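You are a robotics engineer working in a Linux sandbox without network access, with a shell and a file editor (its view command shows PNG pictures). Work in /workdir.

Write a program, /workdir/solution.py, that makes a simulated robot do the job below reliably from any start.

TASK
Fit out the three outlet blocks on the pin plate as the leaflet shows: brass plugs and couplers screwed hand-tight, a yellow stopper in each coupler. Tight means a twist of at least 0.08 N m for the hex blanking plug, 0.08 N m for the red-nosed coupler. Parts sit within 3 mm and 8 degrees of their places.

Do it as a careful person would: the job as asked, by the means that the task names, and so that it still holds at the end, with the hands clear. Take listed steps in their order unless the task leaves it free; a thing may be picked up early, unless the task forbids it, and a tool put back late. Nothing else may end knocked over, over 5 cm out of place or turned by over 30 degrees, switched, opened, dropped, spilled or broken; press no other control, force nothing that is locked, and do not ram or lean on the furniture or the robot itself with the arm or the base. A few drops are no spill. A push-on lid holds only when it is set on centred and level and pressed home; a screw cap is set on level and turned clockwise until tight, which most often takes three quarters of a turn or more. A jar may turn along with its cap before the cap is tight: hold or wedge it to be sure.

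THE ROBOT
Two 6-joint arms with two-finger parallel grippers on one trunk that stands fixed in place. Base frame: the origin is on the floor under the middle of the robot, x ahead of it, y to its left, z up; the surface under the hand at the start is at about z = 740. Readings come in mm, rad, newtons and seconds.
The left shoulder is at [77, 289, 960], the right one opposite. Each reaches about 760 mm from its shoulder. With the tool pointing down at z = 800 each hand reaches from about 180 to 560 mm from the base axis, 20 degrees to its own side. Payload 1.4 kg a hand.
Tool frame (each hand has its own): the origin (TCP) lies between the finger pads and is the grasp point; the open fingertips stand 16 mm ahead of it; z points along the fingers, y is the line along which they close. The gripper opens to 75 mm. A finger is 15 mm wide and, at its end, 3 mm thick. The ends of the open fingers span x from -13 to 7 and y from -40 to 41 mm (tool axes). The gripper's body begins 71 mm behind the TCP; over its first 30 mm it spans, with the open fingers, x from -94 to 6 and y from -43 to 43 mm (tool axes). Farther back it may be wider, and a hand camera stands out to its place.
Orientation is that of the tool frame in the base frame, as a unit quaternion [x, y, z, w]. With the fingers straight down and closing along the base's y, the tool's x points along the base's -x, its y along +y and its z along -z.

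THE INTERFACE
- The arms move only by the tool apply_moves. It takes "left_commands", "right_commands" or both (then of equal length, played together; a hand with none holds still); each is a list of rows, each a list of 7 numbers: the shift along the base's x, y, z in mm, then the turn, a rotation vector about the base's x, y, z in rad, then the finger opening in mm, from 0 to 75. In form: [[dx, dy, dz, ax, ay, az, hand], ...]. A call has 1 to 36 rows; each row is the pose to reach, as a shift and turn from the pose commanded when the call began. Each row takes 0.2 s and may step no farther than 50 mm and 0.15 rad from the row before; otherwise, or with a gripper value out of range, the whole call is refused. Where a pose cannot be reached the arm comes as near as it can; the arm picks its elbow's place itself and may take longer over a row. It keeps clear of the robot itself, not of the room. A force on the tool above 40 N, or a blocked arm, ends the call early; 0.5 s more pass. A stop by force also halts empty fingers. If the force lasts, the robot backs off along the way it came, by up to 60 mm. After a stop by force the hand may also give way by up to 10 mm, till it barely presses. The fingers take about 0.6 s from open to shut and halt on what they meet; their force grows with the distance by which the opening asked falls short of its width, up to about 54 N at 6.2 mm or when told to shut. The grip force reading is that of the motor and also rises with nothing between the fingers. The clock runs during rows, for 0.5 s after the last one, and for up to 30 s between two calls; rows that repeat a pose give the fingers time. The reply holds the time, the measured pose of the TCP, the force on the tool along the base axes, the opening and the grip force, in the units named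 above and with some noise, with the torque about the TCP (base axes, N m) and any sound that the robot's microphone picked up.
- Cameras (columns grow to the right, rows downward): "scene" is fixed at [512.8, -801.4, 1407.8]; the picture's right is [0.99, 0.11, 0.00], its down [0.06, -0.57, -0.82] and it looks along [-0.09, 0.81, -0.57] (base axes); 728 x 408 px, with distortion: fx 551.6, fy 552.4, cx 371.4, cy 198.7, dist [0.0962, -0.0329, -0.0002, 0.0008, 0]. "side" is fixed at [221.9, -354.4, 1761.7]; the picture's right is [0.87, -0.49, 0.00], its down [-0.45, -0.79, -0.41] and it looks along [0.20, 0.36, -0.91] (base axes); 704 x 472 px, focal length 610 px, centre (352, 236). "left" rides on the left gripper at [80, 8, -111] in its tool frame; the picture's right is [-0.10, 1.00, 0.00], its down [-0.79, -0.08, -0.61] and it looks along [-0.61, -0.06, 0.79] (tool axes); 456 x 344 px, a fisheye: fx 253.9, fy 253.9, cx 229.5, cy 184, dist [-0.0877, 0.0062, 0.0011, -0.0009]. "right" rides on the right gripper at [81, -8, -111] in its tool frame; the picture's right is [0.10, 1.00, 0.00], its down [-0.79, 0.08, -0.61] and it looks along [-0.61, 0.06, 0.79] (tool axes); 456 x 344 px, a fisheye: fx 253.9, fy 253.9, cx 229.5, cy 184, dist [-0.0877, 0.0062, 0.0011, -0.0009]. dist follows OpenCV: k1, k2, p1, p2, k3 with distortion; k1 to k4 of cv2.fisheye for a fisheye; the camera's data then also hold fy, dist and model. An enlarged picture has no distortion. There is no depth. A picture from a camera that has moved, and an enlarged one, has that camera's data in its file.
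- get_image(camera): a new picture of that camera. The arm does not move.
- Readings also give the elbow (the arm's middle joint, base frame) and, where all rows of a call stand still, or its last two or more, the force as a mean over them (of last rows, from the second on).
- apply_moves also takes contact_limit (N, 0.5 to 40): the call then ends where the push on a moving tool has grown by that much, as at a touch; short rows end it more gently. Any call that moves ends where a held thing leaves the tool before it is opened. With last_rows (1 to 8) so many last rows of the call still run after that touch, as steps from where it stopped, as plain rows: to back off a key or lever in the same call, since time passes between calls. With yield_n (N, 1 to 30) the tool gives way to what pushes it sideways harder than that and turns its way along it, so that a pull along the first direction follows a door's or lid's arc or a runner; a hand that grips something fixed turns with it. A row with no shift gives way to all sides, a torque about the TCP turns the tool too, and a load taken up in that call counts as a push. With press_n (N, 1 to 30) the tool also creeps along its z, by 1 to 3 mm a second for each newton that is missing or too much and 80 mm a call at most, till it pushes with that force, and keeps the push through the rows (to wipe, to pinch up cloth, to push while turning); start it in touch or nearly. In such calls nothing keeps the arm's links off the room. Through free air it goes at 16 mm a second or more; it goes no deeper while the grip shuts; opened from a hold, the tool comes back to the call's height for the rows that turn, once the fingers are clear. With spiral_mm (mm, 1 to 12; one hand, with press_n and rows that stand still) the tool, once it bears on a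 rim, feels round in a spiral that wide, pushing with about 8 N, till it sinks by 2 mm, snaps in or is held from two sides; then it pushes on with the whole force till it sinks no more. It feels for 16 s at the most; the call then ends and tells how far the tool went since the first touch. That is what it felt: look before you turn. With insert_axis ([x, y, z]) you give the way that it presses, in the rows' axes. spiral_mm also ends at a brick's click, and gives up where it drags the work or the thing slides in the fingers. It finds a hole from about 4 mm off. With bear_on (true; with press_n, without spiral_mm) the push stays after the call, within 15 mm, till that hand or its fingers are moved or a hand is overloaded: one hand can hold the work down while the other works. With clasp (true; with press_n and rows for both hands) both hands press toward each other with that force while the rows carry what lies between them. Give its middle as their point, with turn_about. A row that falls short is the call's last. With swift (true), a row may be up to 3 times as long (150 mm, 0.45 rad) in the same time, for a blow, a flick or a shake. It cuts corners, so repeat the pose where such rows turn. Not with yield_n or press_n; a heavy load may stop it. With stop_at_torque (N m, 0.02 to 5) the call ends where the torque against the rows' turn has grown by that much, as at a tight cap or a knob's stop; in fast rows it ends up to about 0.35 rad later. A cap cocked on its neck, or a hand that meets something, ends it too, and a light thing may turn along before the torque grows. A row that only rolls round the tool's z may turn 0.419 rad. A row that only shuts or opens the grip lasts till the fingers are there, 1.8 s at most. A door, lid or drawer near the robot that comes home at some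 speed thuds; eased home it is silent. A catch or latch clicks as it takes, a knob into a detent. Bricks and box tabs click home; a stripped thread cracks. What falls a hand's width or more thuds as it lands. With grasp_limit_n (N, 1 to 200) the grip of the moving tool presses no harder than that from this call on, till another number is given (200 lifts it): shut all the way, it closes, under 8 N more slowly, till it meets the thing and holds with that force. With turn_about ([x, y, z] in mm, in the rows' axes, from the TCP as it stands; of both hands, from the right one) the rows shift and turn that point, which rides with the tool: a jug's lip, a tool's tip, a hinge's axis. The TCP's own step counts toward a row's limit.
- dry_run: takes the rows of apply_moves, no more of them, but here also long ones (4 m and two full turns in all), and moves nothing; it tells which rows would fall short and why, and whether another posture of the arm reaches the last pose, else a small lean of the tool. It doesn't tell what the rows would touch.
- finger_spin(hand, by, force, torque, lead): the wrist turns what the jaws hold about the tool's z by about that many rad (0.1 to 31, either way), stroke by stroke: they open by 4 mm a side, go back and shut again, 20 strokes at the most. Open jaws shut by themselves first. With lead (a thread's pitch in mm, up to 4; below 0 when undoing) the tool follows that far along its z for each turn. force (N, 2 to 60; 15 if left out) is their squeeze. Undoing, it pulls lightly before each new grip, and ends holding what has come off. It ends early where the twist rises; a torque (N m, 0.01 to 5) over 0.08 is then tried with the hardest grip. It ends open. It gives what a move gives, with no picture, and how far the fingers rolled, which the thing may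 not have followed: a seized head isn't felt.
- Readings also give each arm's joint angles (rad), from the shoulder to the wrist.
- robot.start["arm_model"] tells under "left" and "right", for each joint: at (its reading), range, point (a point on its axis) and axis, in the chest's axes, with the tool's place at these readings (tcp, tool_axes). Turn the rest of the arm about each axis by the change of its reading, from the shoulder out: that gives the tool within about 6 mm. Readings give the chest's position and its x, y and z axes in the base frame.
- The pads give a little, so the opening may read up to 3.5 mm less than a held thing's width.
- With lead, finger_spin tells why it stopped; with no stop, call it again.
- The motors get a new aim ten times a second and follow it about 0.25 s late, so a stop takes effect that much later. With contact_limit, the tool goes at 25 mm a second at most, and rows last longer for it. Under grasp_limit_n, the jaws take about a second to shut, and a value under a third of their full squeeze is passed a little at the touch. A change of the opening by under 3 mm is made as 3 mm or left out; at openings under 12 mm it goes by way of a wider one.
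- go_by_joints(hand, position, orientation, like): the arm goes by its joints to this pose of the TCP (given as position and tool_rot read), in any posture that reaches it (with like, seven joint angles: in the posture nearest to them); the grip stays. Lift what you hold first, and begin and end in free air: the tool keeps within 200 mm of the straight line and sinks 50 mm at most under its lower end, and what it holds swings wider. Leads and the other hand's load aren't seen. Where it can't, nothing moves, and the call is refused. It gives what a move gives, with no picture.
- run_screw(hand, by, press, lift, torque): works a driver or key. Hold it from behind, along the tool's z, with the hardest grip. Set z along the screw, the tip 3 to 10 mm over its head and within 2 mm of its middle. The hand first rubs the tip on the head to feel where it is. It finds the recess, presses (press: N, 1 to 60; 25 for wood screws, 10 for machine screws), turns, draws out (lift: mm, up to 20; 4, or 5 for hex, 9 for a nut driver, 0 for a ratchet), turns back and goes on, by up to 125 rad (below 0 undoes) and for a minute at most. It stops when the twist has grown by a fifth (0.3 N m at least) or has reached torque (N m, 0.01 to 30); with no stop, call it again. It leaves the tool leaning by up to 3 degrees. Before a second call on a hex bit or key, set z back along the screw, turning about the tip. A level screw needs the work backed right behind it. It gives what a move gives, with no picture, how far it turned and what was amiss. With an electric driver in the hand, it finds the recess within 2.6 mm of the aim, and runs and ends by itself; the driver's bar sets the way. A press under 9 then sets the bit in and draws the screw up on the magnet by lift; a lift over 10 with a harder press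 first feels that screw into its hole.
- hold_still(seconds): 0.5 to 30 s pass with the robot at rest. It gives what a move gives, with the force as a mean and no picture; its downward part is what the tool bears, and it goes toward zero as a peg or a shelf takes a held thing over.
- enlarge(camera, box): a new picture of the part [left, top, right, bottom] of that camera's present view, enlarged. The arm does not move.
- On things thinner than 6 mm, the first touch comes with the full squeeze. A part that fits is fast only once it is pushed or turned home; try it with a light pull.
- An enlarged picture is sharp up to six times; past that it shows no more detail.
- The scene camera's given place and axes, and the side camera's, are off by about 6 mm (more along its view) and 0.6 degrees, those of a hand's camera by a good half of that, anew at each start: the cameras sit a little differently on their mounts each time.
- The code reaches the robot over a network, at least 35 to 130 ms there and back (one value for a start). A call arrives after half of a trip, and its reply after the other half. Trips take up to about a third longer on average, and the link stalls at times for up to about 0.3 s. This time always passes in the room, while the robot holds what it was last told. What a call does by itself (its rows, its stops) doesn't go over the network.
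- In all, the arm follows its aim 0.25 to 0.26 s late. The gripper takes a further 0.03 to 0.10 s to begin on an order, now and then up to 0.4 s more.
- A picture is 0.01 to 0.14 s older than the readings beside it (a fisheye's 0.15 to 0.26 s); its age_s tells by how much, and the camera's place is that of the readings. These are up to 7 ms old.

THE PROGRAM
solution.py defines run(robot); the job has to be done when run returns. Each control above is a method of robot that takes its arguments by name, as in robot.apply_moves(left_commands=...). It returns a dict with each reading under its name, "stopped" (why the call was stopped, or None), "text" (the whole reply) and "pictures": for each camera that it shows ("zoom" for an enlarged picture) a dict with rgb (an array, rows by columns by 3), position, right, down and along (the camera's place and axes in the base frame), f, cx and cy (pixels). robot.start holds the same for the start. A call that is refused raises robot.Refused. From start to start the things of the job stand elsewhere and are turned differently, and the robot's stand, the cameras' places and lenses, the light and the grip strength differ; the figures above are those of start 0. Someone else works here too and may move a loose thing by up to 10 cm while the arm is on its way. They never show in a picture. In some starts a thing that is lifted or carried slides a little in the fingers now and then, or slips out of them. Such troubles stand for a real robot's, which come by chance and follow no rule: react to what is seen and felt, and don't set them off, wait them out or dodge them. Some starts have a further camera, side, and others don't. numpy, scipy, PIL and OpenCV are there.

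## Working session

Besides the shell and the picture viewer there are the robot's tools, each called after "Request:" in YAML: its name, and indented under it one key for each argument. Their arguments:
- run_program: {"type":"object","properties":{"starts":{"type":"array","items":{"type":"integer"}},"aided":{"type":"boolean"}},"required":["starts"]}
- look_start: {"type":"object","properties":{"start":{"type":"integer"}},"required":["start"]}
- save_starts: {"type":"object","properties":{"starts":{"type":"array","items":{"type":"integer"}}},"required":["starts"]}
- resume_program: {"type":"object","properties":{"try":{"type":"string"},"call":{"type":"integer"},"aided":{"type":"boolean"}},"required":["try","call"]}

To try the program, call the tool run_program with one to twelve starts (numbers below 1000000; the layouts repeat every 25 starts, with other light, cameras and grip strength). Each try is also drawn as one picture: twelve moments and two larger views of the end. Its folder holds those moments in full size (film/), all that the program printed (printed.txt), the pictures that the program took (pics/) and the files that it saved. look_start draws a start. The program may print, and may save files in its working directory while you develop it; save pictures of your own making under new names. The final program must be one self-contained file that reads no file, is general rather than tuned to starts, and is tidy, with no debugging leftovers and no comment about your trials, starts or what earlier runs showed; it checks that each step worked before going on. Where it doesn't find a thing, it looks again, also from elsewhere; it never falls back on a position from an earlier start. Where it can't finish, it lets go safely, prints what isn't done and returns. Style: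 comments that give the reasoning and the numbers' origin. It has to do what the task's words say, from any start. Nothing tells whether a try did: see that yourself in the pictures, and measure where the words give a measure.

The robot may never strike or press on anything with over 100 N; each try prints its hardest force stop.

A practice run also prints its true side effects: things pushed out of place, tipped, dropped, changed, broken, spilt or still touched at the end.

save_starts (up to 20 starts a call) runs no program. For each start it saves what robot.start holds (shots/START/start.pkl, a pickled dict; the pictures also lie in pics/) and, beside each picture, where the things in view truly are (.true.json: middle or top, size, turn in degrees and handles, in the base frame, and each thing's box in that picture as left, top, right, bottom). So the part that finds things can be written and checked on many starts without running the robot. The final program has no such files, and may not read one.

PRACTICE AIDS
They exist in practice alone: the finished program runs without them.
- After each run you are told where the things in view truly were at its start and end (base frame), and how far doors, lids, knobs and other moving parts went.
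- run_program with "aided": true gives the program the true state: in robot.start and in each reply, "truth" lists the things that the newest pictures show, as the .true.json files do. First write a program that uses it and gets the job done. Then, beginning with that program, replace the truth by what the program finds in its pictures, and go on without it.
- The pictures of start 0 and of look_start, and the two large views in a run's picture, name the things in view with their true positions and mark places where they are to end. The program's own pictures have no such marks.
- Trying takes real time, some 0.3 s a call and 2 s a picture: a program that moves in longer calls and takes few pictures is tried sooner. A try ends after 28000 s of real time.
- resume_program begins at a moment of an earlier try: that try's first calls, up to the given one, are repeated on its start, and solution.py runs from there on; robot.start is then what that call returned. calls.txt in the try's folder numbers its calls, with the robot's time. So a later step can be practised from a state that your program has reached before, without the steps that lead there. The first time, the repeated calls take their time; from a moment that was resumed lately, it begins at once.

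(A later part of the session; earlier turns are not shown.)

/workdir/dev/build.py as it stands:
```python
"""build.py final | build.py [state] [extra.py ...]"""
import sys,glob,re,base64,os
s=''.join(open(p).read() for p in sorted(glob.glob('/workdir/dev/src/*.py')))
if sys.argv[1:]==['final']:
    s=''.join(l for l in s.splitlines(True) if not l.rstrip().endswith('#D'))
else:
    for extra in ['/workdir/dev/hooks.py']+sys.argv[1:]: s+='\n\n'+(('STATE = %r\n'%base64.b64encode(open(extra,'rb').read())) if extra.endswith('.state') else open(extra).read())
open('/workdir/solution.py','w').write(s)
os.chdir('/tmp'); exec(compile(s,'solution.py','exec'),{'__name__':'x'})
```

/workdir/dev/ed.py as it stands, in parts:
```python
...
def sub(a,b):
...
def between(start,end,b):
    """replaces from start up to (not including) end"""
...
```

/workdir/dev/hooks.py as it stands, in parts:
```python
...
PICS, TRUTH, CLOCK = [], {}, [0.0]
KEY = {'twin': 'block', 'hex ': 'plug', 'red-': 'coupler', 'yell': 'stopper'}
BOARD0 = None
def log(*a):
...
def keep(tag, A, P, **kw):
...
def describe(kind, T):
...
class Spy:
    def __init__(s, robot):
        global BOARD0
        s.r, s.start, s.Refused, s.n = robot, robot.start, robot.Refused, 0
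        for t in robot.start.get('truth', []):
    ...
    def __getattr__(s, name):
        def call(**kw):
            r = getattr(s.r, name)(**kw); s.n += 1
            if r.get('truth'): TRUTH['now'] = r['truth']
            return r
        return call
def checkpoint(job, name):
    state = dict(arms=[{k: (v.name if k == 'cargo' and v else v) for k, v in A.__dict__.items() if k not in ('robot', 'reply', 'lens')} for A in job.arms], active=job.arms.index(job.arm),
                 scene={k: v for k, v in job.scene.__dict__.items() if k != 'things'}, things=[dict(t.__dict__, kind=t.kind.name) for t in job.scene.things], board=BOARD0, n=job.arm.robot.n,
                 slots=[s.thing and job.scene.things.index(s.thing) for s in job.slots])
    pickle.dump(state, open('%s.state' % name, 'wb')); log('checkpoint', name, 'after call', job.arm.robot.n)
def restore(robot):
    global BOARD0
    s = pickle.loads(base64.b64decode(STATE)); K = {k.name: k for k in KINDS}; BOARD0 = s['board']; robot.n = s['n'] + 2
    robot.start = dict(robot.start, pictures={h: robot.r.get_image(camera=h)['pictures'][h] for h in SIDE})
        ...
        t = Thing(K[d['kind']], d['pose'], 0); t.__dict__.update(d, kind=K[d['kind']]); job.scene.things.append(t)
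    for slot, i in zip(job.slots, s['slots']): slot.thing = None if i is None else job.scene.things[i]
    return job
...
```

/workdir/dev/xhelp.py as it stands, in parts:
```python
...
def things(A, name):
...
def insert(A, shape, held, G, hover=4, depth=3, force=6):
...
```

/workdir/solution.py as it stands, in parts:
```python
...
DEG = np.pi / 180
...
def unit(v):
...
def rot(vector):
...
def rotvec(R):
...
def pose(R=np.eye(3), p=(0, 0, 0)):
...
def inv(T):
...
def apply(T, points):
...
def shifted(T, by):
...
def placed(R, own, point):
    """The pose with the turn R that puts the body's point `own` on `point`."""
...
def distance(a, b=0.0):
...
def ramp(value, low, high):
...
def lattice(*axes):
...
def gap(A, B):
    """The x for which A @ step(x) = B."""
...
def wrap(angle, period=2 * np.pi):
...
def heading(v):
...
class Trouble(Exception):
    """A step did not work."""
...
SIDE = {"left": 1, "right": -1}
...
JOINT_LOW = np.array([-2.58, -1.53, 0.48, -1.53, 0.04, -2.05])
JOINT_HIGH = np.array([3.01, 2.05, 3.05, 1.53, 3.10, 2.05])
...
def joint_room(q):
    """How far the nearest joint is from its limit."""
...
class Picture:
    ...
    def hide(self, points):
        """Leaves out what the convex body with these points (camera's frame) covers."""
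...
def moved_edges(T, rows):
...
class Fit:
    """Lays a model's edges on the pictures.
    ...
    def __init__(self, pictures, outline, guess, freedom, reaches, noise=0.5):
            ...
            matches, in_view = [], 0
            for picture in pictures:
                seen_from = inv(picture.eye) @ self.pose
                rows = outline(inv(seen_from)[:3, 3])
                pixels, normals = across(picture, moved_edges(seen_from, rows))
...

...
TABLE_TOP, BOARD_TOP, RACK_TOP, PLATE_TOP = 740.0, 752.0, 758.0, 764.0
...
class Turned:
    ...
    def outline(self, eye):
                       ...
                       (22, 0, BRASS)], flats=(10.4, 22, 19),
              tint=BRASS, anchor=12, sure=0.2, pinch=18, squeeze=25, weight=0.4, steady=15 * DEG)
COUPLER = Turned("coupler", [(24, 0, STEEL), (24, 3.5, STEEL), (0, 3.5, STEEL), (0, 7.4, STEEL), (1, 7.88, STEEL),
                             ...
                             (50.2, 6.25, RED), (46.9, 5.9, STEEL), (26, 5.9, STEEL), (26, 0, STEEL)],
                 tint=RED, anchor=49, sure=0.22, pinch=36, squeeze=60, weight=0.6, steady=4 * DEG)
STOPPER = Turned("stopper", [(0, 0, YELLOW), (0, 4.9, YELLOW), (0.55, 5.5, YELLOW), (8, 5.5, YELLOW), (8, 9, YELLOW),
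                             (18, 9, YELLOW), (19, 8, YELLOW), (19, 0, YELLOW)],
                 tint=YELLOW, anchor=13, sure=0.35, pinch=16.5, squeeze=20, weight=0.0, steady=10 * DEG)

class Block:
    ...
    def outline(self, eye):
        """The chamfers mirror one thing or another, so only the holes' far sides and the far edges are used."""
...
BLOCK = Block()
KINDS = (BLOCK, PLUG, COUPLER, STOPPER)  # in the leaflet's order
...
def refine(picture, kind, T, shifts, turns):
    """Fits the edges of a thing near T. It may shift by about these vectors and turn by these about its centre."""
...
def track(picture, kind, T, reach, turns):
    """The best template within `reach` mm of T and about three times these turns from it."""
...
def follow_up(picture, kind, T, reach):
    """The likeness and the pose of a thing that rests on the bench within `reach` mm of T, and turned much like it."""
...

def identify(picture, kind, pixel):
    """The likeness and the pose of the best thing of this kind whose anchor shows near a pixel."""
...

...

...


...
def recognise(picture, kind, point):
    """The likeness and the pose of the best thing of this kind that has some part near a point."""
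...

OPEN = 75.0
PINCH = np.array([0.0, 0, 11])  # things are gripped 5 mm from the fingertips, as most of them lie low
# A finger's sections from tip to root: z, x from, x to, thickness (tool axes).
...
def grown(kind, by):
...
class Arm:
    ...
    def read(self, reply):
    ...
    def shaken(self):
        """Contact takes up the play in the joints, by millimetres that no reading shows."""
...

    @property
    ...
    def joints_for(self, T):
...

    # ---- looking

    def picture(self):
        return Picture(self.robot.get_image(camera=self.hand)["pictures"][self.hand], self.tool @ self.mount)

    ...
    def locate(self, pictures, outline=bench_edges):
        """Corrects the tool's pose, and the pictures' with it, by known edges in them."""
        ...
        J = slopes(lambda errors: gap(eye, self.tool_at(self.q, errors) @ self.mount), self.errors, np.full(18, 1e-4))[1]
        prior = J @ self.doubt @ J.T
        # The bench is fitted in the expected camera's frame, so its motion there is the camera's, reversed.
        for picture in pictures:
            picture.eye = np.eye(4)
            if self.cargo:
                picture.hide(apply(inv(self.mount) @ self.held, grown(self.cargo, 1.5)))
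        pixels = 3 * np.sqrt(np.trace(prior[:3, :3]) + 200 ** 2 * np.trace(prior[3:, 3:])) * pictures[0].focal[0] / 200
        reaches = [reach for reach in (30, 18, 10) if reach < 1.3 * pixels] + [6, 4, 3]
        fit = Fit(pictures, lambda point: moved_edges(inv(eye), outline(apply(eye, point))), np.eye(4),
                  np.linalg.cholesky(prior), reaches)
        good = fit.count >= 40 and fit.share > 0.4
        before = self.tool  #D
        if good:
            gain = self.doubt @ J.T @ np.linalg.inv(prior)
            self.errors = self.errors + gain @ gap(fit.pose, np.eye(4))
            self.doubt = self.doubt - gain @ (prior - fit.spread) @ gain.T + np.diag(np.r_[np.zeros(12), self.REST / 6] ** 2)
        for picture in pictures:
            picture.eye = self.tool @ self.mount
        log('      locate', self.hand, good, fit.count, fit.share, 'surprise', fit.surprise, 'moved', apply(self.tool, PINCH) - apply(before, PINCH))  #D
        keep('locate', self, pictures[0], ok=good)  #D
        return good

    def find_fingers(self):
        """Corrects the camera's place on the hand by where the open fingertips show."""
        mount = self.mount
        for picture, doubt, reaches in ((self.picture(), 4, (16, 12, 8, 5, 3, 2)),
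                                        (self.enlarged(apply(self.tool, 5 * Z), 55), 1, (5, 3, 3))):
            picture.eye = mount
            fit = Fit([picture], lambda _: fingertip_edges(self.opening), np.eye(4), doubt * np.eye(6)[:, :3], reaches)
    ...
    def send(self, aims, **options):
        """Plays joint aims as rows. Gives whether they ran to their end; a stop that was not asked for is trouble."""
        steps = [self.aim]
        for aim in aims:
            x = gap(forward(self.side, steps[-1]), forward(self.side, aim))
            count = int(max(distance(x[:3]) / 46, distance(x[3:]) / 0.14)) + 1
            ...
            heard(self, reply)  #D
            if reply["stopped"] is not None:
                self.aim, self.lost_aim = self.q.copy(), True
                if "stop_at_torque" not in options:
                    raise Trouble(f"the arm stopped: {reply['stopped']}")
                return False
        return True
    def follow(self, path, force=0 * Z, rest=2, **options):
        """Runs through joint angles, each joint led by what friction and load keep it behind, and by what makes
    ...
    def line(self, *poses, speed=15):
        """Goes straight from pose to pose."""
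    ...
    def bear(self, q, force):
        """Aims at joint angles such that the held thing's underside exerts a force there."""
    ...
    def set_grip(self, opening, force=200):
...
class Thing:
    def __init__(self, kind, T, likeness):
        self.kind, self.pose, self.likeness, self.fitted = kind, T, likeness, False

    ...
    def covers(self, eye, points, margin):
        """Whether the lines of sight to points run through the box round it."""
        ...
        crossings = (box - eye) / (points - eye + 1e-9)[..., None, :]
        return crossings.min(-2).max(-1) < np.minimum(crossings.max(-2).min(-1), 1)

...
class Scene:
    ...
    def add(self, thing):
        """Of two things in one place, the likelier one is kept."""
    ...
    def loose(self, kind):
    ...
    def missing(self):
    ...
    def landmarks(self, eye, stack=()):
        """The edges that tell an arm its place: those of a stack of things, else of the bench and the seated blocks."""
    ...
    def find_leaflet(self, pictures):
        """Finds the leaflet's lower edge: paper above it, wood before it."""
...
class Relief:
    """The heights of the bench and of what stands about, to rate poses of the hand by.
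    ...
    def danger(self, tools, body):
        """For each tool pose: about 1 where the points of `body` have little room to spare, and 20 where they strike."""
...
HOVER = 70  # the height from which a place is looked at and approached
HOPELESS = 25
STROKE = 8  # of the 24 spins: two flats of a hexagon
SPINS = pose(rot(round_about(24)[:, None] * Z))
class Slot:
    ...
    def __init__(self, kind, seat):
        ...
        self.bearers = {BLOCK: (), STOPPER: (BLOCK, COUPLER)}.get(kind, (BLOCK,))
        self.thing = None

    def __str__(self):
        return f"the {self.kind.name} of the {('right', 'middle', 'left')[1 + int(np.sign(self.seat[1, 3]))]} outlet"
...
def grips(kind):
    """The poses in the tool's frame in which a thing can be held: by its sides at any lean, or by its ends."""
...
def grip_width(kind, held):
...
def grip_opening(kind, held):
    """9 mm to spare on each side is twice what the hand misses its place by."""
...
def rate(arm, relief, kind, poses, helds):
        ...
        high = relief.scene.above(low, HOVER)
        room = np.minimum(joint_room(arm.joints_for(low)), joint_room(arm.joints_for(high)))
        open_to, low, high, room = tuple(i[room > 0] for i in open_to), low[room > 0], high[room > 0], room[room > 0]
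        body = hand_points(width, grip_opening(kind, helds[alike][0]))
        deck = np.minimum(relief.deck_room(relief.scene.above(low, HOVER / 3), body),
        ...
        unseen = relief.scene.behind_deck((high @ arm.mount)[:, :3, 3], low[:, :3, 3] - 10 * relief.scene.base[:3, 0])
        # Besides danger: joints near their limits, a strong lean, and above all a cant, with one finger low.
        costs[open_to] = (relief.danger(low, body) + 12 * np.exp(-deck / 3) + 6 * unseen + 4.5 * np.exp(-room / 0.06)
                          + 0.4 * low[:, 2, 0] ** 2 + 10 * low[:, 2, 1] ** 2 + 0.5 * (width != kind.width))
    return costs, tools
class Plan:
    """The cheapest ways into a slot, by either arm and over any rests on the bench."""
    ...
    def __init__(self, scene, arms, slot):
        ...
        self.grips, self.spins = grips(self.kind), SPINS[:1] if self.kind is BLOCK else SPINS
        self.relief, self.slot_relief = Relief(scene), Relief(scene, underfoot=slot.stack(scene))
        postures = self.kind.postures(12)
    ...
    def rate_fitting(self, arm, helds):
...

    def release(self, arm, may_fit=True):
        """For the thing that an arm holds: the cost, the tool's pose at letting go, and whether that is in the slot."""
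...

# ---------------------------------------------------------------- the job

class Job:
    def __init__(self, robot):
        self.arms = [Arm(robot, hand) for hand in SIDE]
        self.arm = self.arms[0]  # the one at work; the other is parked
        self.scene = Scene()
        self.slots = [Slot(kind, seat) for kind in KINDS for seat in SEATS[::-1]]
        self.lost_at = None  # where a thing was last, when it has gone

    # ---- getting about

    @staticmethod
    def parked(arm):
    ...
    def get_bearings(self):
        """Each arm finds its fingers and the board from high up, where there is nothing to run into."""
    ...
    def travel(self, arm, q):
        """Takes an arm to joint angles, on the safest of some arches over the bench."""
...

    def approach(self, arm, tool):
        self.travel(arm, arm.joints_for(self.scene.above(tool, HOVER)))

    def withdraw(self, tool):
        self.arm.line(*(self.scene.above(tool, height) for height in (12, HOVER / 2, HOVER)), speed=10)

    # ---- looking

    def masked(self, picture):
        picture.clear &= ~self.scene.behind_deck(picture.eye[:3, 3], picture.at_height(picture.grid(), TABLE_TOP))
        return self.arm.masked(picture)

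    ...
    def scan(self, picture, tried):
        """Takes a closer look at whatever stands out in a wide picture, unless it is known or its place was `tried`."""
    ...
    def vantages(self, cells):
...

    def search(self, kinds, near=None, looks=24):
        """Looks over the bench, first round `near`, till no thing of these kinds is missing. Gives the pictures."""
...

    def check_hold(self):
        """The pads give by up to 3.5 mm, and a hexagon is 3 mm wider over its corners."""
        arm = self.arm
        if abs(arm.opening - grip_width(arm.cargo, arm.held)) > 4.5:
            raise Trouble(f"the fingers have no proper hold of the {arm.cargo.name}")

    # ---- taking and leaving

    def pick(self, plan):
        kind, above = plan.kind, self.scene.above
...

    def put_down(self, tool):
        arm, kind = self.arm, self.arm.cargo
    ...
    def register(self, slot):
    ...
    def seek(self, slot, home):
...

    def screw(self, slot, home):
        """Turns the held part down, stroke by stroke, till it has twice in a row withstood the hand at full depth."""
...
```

```bash
cd /workdir && cp -r dev/src dev/src_026 && cat > /tmp/e1.py <<'EOF'
exec(open('/workdir/dev/ed.py').read())
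# --- locate with a second, bolder try
between('''        prior = J @ self.doubt @ J.T
        # The bench is fitted''','''        for picture in pictures:
            picture.eye = self.tool @ self.mount
        log(''','''        # The bench is fitted in the expected camera's frame, so its motion there is the camera's, reversed.
        for picture in pictures:
            picture.eye = np.eye(4)
            if self.cargo:
                picture.hide(apply(inv(self.mount) @ self.held, grown(self.cargo, 1.5)))

        def attempt(doubt):
            prior = J @ doubt @ J.T
            pixels = 3 * np.sqrt(np.trace(prior[:3, :3]) + 200 ** 2 * np.trace(prior[3:, 3:])) * pictures[0].focal[0] / 200
            reaches = [reach for reach in (30, 24, 18, 10) if reach < 1.3 * pixels] + [6, 4, 3]
            return doubt, prior, Fit(pictures, lambda point: moved_edges(inv(eye), outline(apply(eye, point))), np.eye(4),
                                     np.linalg.cholesky(prior), reaches)

        doubt, prior, fit = attempt(self.doubt)
        if fit.share < 0.6:
            # In a posture unlike all earlier ones the arm can be much farther off than the filter thinks.
            bolder = attempt(self.doubt + np.diag(np.r_[self.DOUBT / 4, self.REST] ** 2))
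            if bolder[2].count > 1.2 * fit.count:
                log('      bolder', fit.count, fit.share)  #D
                doubt, prior, fit = bolder
        good = fit.share > 0.4 and fit.count * fit.share > 16
        before = self.tool  #D
        if good:
            gain = doubt @ J.T @ np.linalg.inv(prior)
            self.errors = self.errors + gain @ gap(fit.pose, np.eye(4))
            self.doubt = doubt - gain @ (prior - fit.spread) @ gain.T + np.diag(np.r_[np.zeros(12), self.REST / 6] ** 2)
''')
sub('''        steps = [self.aim]
        for aim in aims:
''','''        steps = [self.aim]
        for aim in np.clip(aims, JOINT_LOW - 0.04, JOINT_HIGH + 0.04):
''')
sub('''            if reply["stopped"] is not None:
                self.aim, self.lost_aim = self.q.copy(), True
                if "stop_at_torque" not in options:
                    raise Trouble(f"the arm stopped: {reply['stopped']}")
''','''            if reply["stopped"] is not None or "out of reach" in reply["text"]:
                self.aim, self.lost_aim = self.q.copy(), True
                if "stop_at_torque" not in options or reply["stopped"] is None:
                    raise Trouble(f"the arm stopped: {reply['stopped'] or 'out of reach'}")
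''')
sub("sure=0.2, pinch=18","sure=0.23, pinch=18")
sub("sure=0.22, pinch=36","sure=0.25, pinch=36")
sub("sure=0.35, pinch=16.5","sure=0.42, pinch=16.5")
sub('''        return crossings.min(-2).max(-1) < np.minimum(crossings.max(-2).min(-1), 1)''',
    '''        return np.maximum(crossings.min(-2).max(-1), 0) < np.minimum(crossings.max(-2).min(-1), 1)''')
sub('''def identify(picture''','''def follow_in(picture, kind, T):
    """The likeness and the pose of a thing that stands on the upright through T, a little higher or lower."""
    sight = unit(apply(T, kind.centre) - picture.eye[:3, 3])
    found = refine(picture, kind, track(picture, kind, T, 6, [1.2 / kind.size * Z]), [X, Y, Z], [0.02 * X, 0.02 * Y, 0.1 * Z])
    off = apply(found, kind.centre) - apply(T, kind.centre)
    return likeness(picture, kind, found), shifted(found, -sight * (off[:2] @ sight[:2]) / (sight[:2] @ sight[:2]))


def identify(picture''')
sub('''        self.thing = None

    def __str__''','''        self.thing = None  # what has been put in
        self.driven, self.done = False, False  # whether that has been screwed or pressed home, and seen to be there

    def __str__''')
sub('''        room = np.minimum(joint_room(arm.joints_for(low)), joint_room(arm.joints_for(high)))
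        open_to, low, high, room = tuple(i[room > 0] for i in open_to), low[room > 0], high[room > 0], room[room > 0]
''','''        joints = np.array([arm.joints_for(low), arm.joints_for(high)])
        able = joint_room(joints).min(0) > 0
        open_to, low, high, joints = tuple(i[able] for i in open_to), low[able], high[able], joints[:, able]
''')
sub('''        # Besides danger: joints near their limits, a strong lean, and above all a cant, with one finger low.
        costs[open_to] = (relief.danger(low, body) + 12 * np.exp(-deck / 3) + 6 * unseen + 4.5 * np.exp(-room / 0.06)
''','''        # Besides danger: joints near their limits, a stretched and shaky arm, a strong lean, and above all a cant.
        costs[open_to] = (relief.danger(low, body) + 12 * np.exp(-deck / 3) + 6 * unseen
                          + 4.5 * np.exp(-joint_room(joints).min(0) / 0.06) + 2 * ramp(joints[..., 2].min(0), 0.9, 0.5)
''')
sub('''    def release(self, arm, may_fit=True):''','''    def retake(self, arms):
        """The arm, the grip and the pose at which strokes begin, for a part that is in the slot already."""
        helds = self.grips[:72]
        costs = np.array([self.rate_fitting(arm, helds)[0] for arm in arms])
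        if costs.min() > HOPELESS:
            raise Trouble(f"there is no room to grip {self.slot}")
        arm, spin, grip = np.unravel_index(costs.argmin(), costs.shape)
        return arms[arm], helds[grip], self.slot.home @ self.spins[spin]

    def release(self, arm, may_fit=True):''')
sub('''        self.relief, self.slot_relief = Relief(scene), Relief(scene, underfoot=slot.stack(scene))''',
    '''        self.relief, self.slot_relief = Relief(scene), Relief(scene, without=[slot.thing], underfoot=slot.stack(scene))''')

# --- the job
sub('''        self.lost_at = None  # where a thing was last, when it has gone
''','''        self.level = 0  # the tool's height at the work in hand
        self.lost_at = None  # where a thing was last, when it has gone
''')
between('''    def approach(self, arm, tool):''','''    # ---- looking

    def masked(self, picture):
        picture.clear &=''','''    def approach(self, arm, tool):
        self.level = tool[2, 3]
        self.travel(arm, arm.joints_for(self.scene.above(tool, HOVER)))

    def withdraw(self):
        tool = self.arm.tool
        rise = min(self.level + HOVER - tool[2, 3], HOVER)
        if rise > 12:
            self.arm.line(*(self.scene.above(tool, height) for height in np.linspace(12, rise, 3)), speed=10)

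''')
between('''    def search(self, kinds''','''    # ---- taking and leaving''','''    def go_to_best(self, arms, joints, worth):
        """Goes to the vantage that is worth most for the way there, and gives its number."""
        best = (worth / (3 + np.where(arms == self.arm, np.abs(joints - self.arm.q).max(1), 4))).argmax()
        self.travel(arms[best], joints[best])
        return best

    def search(self, kinds, near=None, looks=24):
        """Looks over the bench, or round `near`, and goes on while a thing of these kinds is missing. Gives the pictures."""
        cells = lattice(np.arange(-190, 191, 38), np.arange(-380, 381, 38), [BOARD_TOP])
        arms, joints, eyes, shown = self.vantages(cells)
        sights = unit(cells - eyes[:, None])
        unseen = shown.any(0) & (True if near is None else distance(cells[:, :2], near[:2]) < 110)
        worth, enough = shown * (0.02 + unseen), 0.1 * unseen.sum()
        pictures, tried = [], []
        for look in range(looks):
            i = self.go_to_best(arms, joints, worth.sum(1))
            log('  view', arms[i].hand, eyes[i], 'gain', worth[i].sum(), 'unseen', unseen.sum())  #D
            picture, located = self.look()
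            if located:
                self.scan(picture, tried)
                pictures.append(picture)
                unseen &= ~shown[i]
            if unseen.sum() <= enough and not set(kinds) & set(self.scene.missing()):
                break
            # What was seen is worth little more, and nothing from the same side. Every so often all is tried anew.
            same_side = ramp(distance(sights, sights[i]), 0.6, 0.1)
            worth *= 1 - shown[i] * (0.85 * located + (1 - 0.85 * located) * same_side)
            tried *= look % 8 < 7
        log('  search over, missing', [kind.name for kind in self.scene.missing()], 'deck', apply(self.scene.base, [[168, -200, 825], [168, 200, 825]]).ravel() + np.tile(BOARD0 if BOARD0 is not None else 0 * Z, 2))  #D
        return pictures

    def lose(self, thing):
        self.scene.things.remove(thing)
        self.lost_at = thing.centre
        return Trouble(f"a {thing.kind.name} is no longer where it was")

    def find_again(self, thing, afresh):
        """Looks closely at a thing under the hand. `afresh` allows that it has been moved or lies otherwise."""
        self.look()
        zoom = self.zoom(thing.centre, thing.kind.size + (30 if afresh else 12))
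        results = [follow_up(zoom, thing.kind, thing.pose, 14 if afresh else 7)]
        if afresh:
            results.append(recognise(zoom, thing.kind, thing.centre))
        likeness, T = max(results, key=lambda result: result[0])
        keep('again', self.arm, zoom, kind=thing.kind.name, was=thing.pose, found=T, likeness=likeness)  #D
        log('    again', [round(result[0], 2) for result in results], describe(thing.kind, T), 'moved', apply(T, thing.kind.centre) - thing.centre)  #D
        # A thing that is where it was expected needs less proof.
        if likeness < thing.kind.sure * (0.7 if distance(apply(T, thing.kind.centre), thing.centre) < 5 else 1):
            raise self.lose(thing)
        thing.pose, thing.likeness = T, likeness

    def gauge(self, zoom=None):
        """Measures how the held thing sits in the fingers: afresh, or as a slight correction in the given picture."""
        arm, kind = self.arm, self.arm.cargo
        if arm.opening < EMPTY:
            raise Trouble(f"the {kind.name} has slipped out")
        picture = zoom or self.zoom(apply(arm.tool @ arm.held, kind.centre), kind.size + 14)
        eye, picture.eye = picture.eye, arm.mount
        results = []
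        # It can slide and turn only between the pads. A change has to look clearly better than none.
        for T, play in ((arm.held, 0.5), (track(picture, kind, arm.held, 4 if zoom else 10, [0.07 * Y]), 2)):
            T = refine(picture, kind, T, play * np.diag([1, 0.4, 1]), play * np.diag([0.01, 0.02, 0.01]))
            results.append((likeness(picture, kind, T) - 0.02 * play, T))
        score, T = max(results, key=lambda result: result[0])
        log('    gauge', [round(result[0], 2) for result in results], 'shift', apply(T, kind.centre) - apply(arm.held, kind.centre), 'turn', np.degrees(rotvec(T[:3, :3] @ arm.held[:3, :3].T)), 'pinch', apply(inv(T), PINCH), 'w', arm.opening, describe(kind, arm.tool @ T))  #D
        picture.eye = eye
        if score > 0.4 * kind.sure:
            arm.held = T
        keep('gauge', arm, picture)  #D

    def check_hold(self):
        """The pads give by up to 3.5 mm, and a hexagon is 3 mm wider over its corners."""
        arm = self.arm
        if abs(arm.opening - grip_width(arm.cargo, arm.held)) > 4.5:
            raise Trouble(f"the fingers have no proper hold of the {arm.cargo.name}")

''')
between('''    def pick(self, plan):''','''    def put_down(self''','''    def grasp(self, thing, tool, held):
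        """Comes down on a thing, with a last look on the way, and grips it."""
        arm, kind, above = self.arm, thing.kind, self.scene.above
        arm.grip = grip_opening(kind, held)
        arm.line(above(tool, HOVER - 10), above(tool, 25))
        if thing.fitted:
            self.look()
        else:
            pinch, before = apply(inv(held), PINCH), thing.pose
            self.find_again(thing, afresh=False)
            tool = shifted(tool, apply(thing.pose, pinch) - apply(before, pinch))
        arm.line(above(tool, 12), tool, speed=6)
        log('    at grasp', apply(inv(arm.tool) @ tool, PINCH) - PINCH)  #D
        arm.set_grip(0, kind.squeeze)
        log('    shut', apply(inv(arm.tool) @ tool, PINCH) - PINCH, 'w', arm.opening)  #D
        arm.cargo, arm.held = kind, shifted(held, (apply(inv(arm.tool) @ tool, PINCH) - PINCH) * [1, 0, 1])

    def pick(self, plan):
        kind = plan.kind
        (cost, arm, tool, held), thing = min(((plan.pick(thing, self.arms), thing) for thing in self.scene.loose(kind)),
                                             key=lambda option: option[0][0] - 3 * option[1].likeness)
        for _ in range(4):
            log('  pick', arm.hand, 'cost', cost, describe(kind, thing.pose), angles(tool), 'pinch', apply(inv(held), PINCH), 'axis', held[:3, 2])  #D
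            if cost > HOPELESS:
                self.lost_at = thing.centre
                raise Trouble(f"there is no room to grip a {kind.name}")
            self.approach(arm, tool)
            self.find_again(thing, afresh=True)
            cost, arm, tool, held = plan.pick(thing, self.arms, near=tool)
            change = gap(arm.tool, self.scene.above(tool, HOVER))
            if arm is self.arm and distance(change[:3]) < 25 and distance(change[3:]) < 0.35 and cost < HOPELESS:
                break
        else:
            raise Trouble(f"a {kind.name} looks different from every side")
        log('  take', 'cost', cost, angles(tool), 'pinch', apply(inv(held), PINCH), 'axis', held[:3, 2])  #D
        self.grasp(thing, tool, held)
        self.scene.things.remove(thing)
        self.check_hold()
        self.withdraw()
        self.gauge()

    def let_go(self):
        """Opens the fingers and takes the hand away."""
        arm = self.arm
        kind, arm.cargo = arm.cargo, None
        arm.set_grip(min(max(grip_opening(kind, arm.held), arm.opening + 8), OPEN))
        self.withdraw()
        arm.set_grip(OPEN)

''')
between('''    def screw(self, slot, home):''',None,'''    def insert(self, slot, tool):
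        """Takes the held thing to its slot and sets it in. Gives its pose when home."""
        arm, home = self.arm, tool @ self.arm.held
        log('  fit', slot, arm.hand, angles(tool))  #D
        self.approach(arm, tool)
        self.look()
        self.gauge()
        self.check_hold()
        arm.line(shifted(home, (slot.depth + 12) * Z) @ inv(arm.held), speed=10)
        self.look()
        self.register(slot)
        self.seek(slot, home)
        slot.thing = Thing(slot.kind, shifted(home, (slot.depth - 3) * Z), 1, fitted=True)
        self.scene.add(slot.thing)
        return home

    def retake(self, plan):
        """Grips a part that is in its slot already. Gives its pose when home."""
        thing = plan.slot.thing
        arm, held, home = plan.retake(self.arms)
        angle = -heading((inv(home) @ thing.pose)[:3, 0]) % FLAT
        thing.pose = screwed(home, angle, thing.pose[2, 3] - home[2, 3])
        log('  retake', arm.hand, angles(thing.pose @ inv(held)))  #D
        self.approach(arm, thing.pose @ inv(held))
        self.look()
        self.grasp(thing, thing.pose @ inv(held), held)
        self.check_hold()
        return home

    def screw(self, slot, home):
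        """Turns the held part down, stroke by stroke, till it has withstood the hand in two grips running."""
        arm, kind, thing, stroke = self.arm, self.arm.cargo, slot.thing, STROKE * 2 * np.pi / len(SPINS)
        withstood = 0

        def path(start, end, pace):
            angles = np.linspace(start, end, int(abs(end - start) / pace) + 2)[1:]
            return [arm.joints_for(screwed(home, angle, height) @ inv(arm.held)) for angle in angles]

        def angle_of(T):
            return wrap(-heading((inv(home) @ T)[:3, 0]) - stroke / 2) + stroke / 2

        angle, height = angle_of(thing.pose), max(thing.pose[2, 3] - home[2, 3], 0)
        for count in range(18):
            # The last strokes are slow, for the stop acts a quarter of a second late.
            free = arm.follow(path(angle, stroke, 0.13 if height > 1.5 else 0.08), -3 * Z, rest=1, stop_at_torque=0.2)
            reached = stroke if free else angle_of(arm.tool @ arm.held)
            height = max(height - PITCH * (reached - angle) / (2 * np.pi), 0)
            log('    stroke', count, free, np.degrees([angle, reached]), 'height', height, (arm.tool @ arm.held - home)[:3, 3], 'w', arm.opening, 'T', arm.reply[arm.hand + '_ft_torque'] * np.array(10), 'lag', np.degrees(arm.aim - arm.q - arm.bias))  #D
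            thing.pose = screwed(home, reached, height)
            withstood = 0 if free else 1 + withstood * (reached - angle < 0.6)
            if withstood == 2:
                return
            # A new grip, a whole number of the hexagon's flats back.
            angle = (reached + 0.1) % FLAT - 0.1
            arm.follow(path(reached, reached, 1), rest=0)
            arm.set_grip(grip_opening(kind, arm.held))
            arm.follow(path(reached, angle, 0.14))
            arm.set_grip(0, kind.squeeze)
            self.check_hold()
        raise Trouble(f"{slot} did not get tight")

    def press(self, slot, home):
        """Pushes the held thing down, harder and harder, till it is home."""
        arm = self.arm
        for force in (8, 16, 25):
            arm.bear(arm.joints_for(home @ inv(arm.held)), -force * Z)
            if self.register(slot)[2] < 1 - slot.depth:
                break
        arm.bear(arm.q, 0 * Z)

    def inspect(self, slot):
        """Looks from the side at what has been put into a slot. Gives how far it stands proud."""
        thing, kind, stack = slot.thing, slot.kind, slot.stack(self.scene)
        arms, joints, eyes, shown = self.vantages(np.array([thing.centre, slot.seat[:3, 3]]))
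        hidden = sum(other.covers(thing.centre, eyes, 8) for other in self.scene.things if other not in [thing, *stack])
        worth = shown.all(1) * (hidden == 0) * ramp(distance(unit(thing.centre - eyes)[:, :2]), 0.3, 0.65)
        for _ in range(2):
            i = self.go_to_best(arms, joints, worth)
            self.look()
            zoom = self.zoom((thing.centre + apply(slot.seat, BLOCK.HEIGHT * Z)) / 2, 65)
            if stack:
                self.arm.locate([zoom], lambda eye: self.scene.landmarks(eye, stack))
            likeness, T = follow_in(zoom, kind, shifted(thing.pose, (slot.home[2, 3] + 2 - thing.pose[2, 3]) * Z))
            off = apply(T, kind.centre) - apply(slot.home, kind.centre)
            keep('fitted', self.arm, zoom, kind=kind.name, found=T, likeness=likeness)  #D
            log('  inspect', likeness, off, 'slant', distance(unit(thing.centre - eyes[i])[:2]), describe(kind, T))  #D
            if likeness > 0.6 * kind.sure and distance(off[:2]) < 2.5 and T[2, 2] > np.cos(6 * DEG):
                if kind is not BLOCK or off[2] < PROUD:
                    thing.pose = T if off[2] > PROUD else placed(T[:3, :3], kind.centre, apply(slot.home, kind.centre))
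                    return off[2]
            worth *= distance(eyes, eyes[i]) > 120
        slot.thing = None
        raise self.lose(thing)

    # ---- the steps in their order

    def recover(self, slot):
        """Gets the hand clear after a step that failed. It keeps only a thing that it has lifted."""
        arm = self.arm
        arm.shaken()
        if arm.cargo and not slot.thing:
            arm.set_grip(0, arm.cargo.squeeze)
            if arm.opening > EMPTY and (self.holds_well() or arm.tool[2, 3] > self.level + 15):
                return self.withdraw()
            self.lost_at = apply(arm.tool @ arm.held, arm.cargo.centre)
        self.let_go() if arm.cargo else self.withdraw()

    def advance(self, slot, may_fit):
        """Does what has to be done next for a slot."""
        if slot.thing:
            slot.done = self.inspect(slot) < PROUD and (slot.driven or not slot.threaded)
            if slot.done:
                return
            home = self.retake(Plan(self.scene, self.arms, slot))
        else:
            if not self.arm.cargo and (self.lost_at is not None or not self.scene.loose(slot.kind)):
                near, self.lost_at = self.lost_at, None
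                self.search([slot.kind], near)
                if not self.scene.loose(slot.kind):
                    raise Trouble(f"no {slot.kind.name} is to be found")
            plan = Plan(self.scene, self.arms, slot)
            if not self.arm.cargo:
                self.pick(plan)
            cost, tool, fits = plan.release(self.arm, may_fit)
            log('  release cost', cost, fits)  #D
            if not fits:
                return self.put_down(tool)
            home = self.insert(slot, tool)
        slot.driven = False
        self.screw(slot, home) if slot.threaded else self.press(slot, home)
        slot.driven = True
        self.let_go()

    def fill(self, slot):
        """Works at a slot till it is done or too much has gone wrong. A thing that twice failed to go in is gripped anew."""
        troubles, in_this_grip, troubled = 0, 0, False
        for _ in range(24):
            try:
                if troubled:
                    self.recover(slot)
                if slot.done or troubles >= 8:
                    return
                troubled, in_this_grip = False, in_this_grip * bool(self.arm.cargo)
                self.advance(slot, may_fit=in_this_grip < 2)
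            except Trouble as trouble:
                log('TROUBLE', trouble)  #D
                print(f"With {slot}: {trouble}.")
                troubles, in_this_grip, troubled = troubles + 1, in_this_grip + 1, True

    def work(self):
        self.get_bearings()
        self.scene.find_leaflet(self.search(KINDS))
        for thing in self.scene.things: log('  have', thing.likeness, describe(thing.kind, thing.pose))  #D
        self.carry_on()

    def carry_on(self):
        for i, slot in enumerate(self.slots):
            if not slot.done:
                checkpoint(self, 'slot%d' % i)  #D
                log('SLOT', i, slot)  #D
                self.fill(slot)
                if not slot.done:
                    raise Trouble(f"{slot} could not be fitted")


def run(robot):
    robot = Spy(robot)  #D
    job = Job(robot)
    try:
        job.work()
    except Trouble as trouble:
        print("Stopped:", trouble)
    for slot in job.slots:
        if not slot.done:
            print("Not done:", slot)
    job.travel(job.arm, job.parked(job.arm))
    log('END')  #D
''')
sub('''    def check_hold(self):
        """The pads give by up to 3.5 mm, and a hexagon is 3 mm wider over its corners."""
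        arm = self.arm
        if abs(arm.opening - grip_width(arm.cargo, arm.held)) > 4.5:
            raise Trouble(f"the fingers have no proper hold of the {arm.cargo.name}")
''','''    def holds_well(self):
        """The pads give by up to 3.5 mm, and a hexagon is 3 mm wider over its corners."""
        return abs(self.arm.opening - grip_width(self.arm.cargo, self.arm.held)) < 4.5

    def check_hold(self):
        if not self.holds_well():
            raise Trouble(f"the fingers have no proper hold of the {self.arm.cargo.name}")
''')
sub('''    def __init__(self, kind, T, likeness):
        self.kind, self.pose, self.likeness, self.fitted = kind, T, likeness, False''','''    def __init__(self, kind, T, likeness, fitted=False):
        self.kind, self.pose, self.likeness, self.fitted = kind, T, likeness, fitted''')
sub('''OPEN = 75.0
''','''OPEN, EMPTY = 75.0, 5.0  # the fingers' openings: the widest, and one at which they hold nothing
''')
sub('''# ---------------------------------------------------------------- the job

class Job:''','''# ---------------------------------------------------------------- the job

FLAT = np.pi / 3  # of a hexagon
PITCH = 1.33  # 19 threads to the inch
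PROUD = 2.2  # a part may seem this much too high: the 3 mm allowed, less what a picture errs by


def screwed(home, angle, height):
    """A part's pose, turned clockwise from `home` and at a height over it."""
    return shifted(home @ pose(rot(-angle * Z)), height * Z)


class Job:''')
EOF
python3 /tmp/e1.py && python3 - <<'EOF'
s=open('/workdir/dev/hooks.py').read()
s=s.replace("""            if r.get('truth'): TRUTH['now'] = r['truth']
""","""            if r.get('truth'):
                TRUTH['now'] = r['truth']
                tcps = [np.array(r[h + '_position']) for h in SIDE if h + '_position' in r] or s.tcps
                s.tcps = tcps
                for t in r['truth']:
                    if t['name'][:4] in KEY:
                        c = np.array(t['centre'], float); known = TRUTH.setdefault(t['name'], [])
                        if not any(distance(c, k) < 6 for k in known):
                            if len(known) >= 3 and min(distance(c, p) for p in tcps) > 45 and BOARD0 is not None: log('TRUE NEW PLACE', KEY[t['name'][:4]], c - BOARD0, 'tilt', t['tilt'])
                            known.append(c)
""").replace("s.r, s.start, s.Refused, s.n = robot, robot.start, robot.Refused, 0","s.r, s.start, s.Refused, s.n, s.tcps = robot, robot.start, robot.Refused, 0, [0 * Z]")
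s=s.replace("slot.thing = None if i is None else job.scene.things[i]","slot.thing = None if i is None else job.scene.things[i]; slot.done = i is not None")
open('/workdir/dev/hooks.py','w').write(s)
EOF
python3 dev/build.py && grep -n "thing.pose = T if" solution.py
```

```text
1795:                    thing.pose = T if off[2] > PROUD else placed(T[:3, :3], kind.centre, apply(slot.home, kind.centre))
```

```bash
cd /workdir && cat > /tmp/e2.py <<'EOF'
exec(open('/workdir/dev/ed.py').read())
sub("thing.pose = T if off[2] > PROUD else placed(T[:3, :3], kind.centre, apply(slot.home, kind.centre))",
    "thing.pose = screwed(slot.home, -heading(T[:3, 0]) * slot.threaded, off[2] * (off[2] > PROUD))")
EOF
python3 /tmp/e2.py && python3 dev/build.py && python3 -m pyflakes solution.py 2>/dev/null | head
```

```text
(no output)
```

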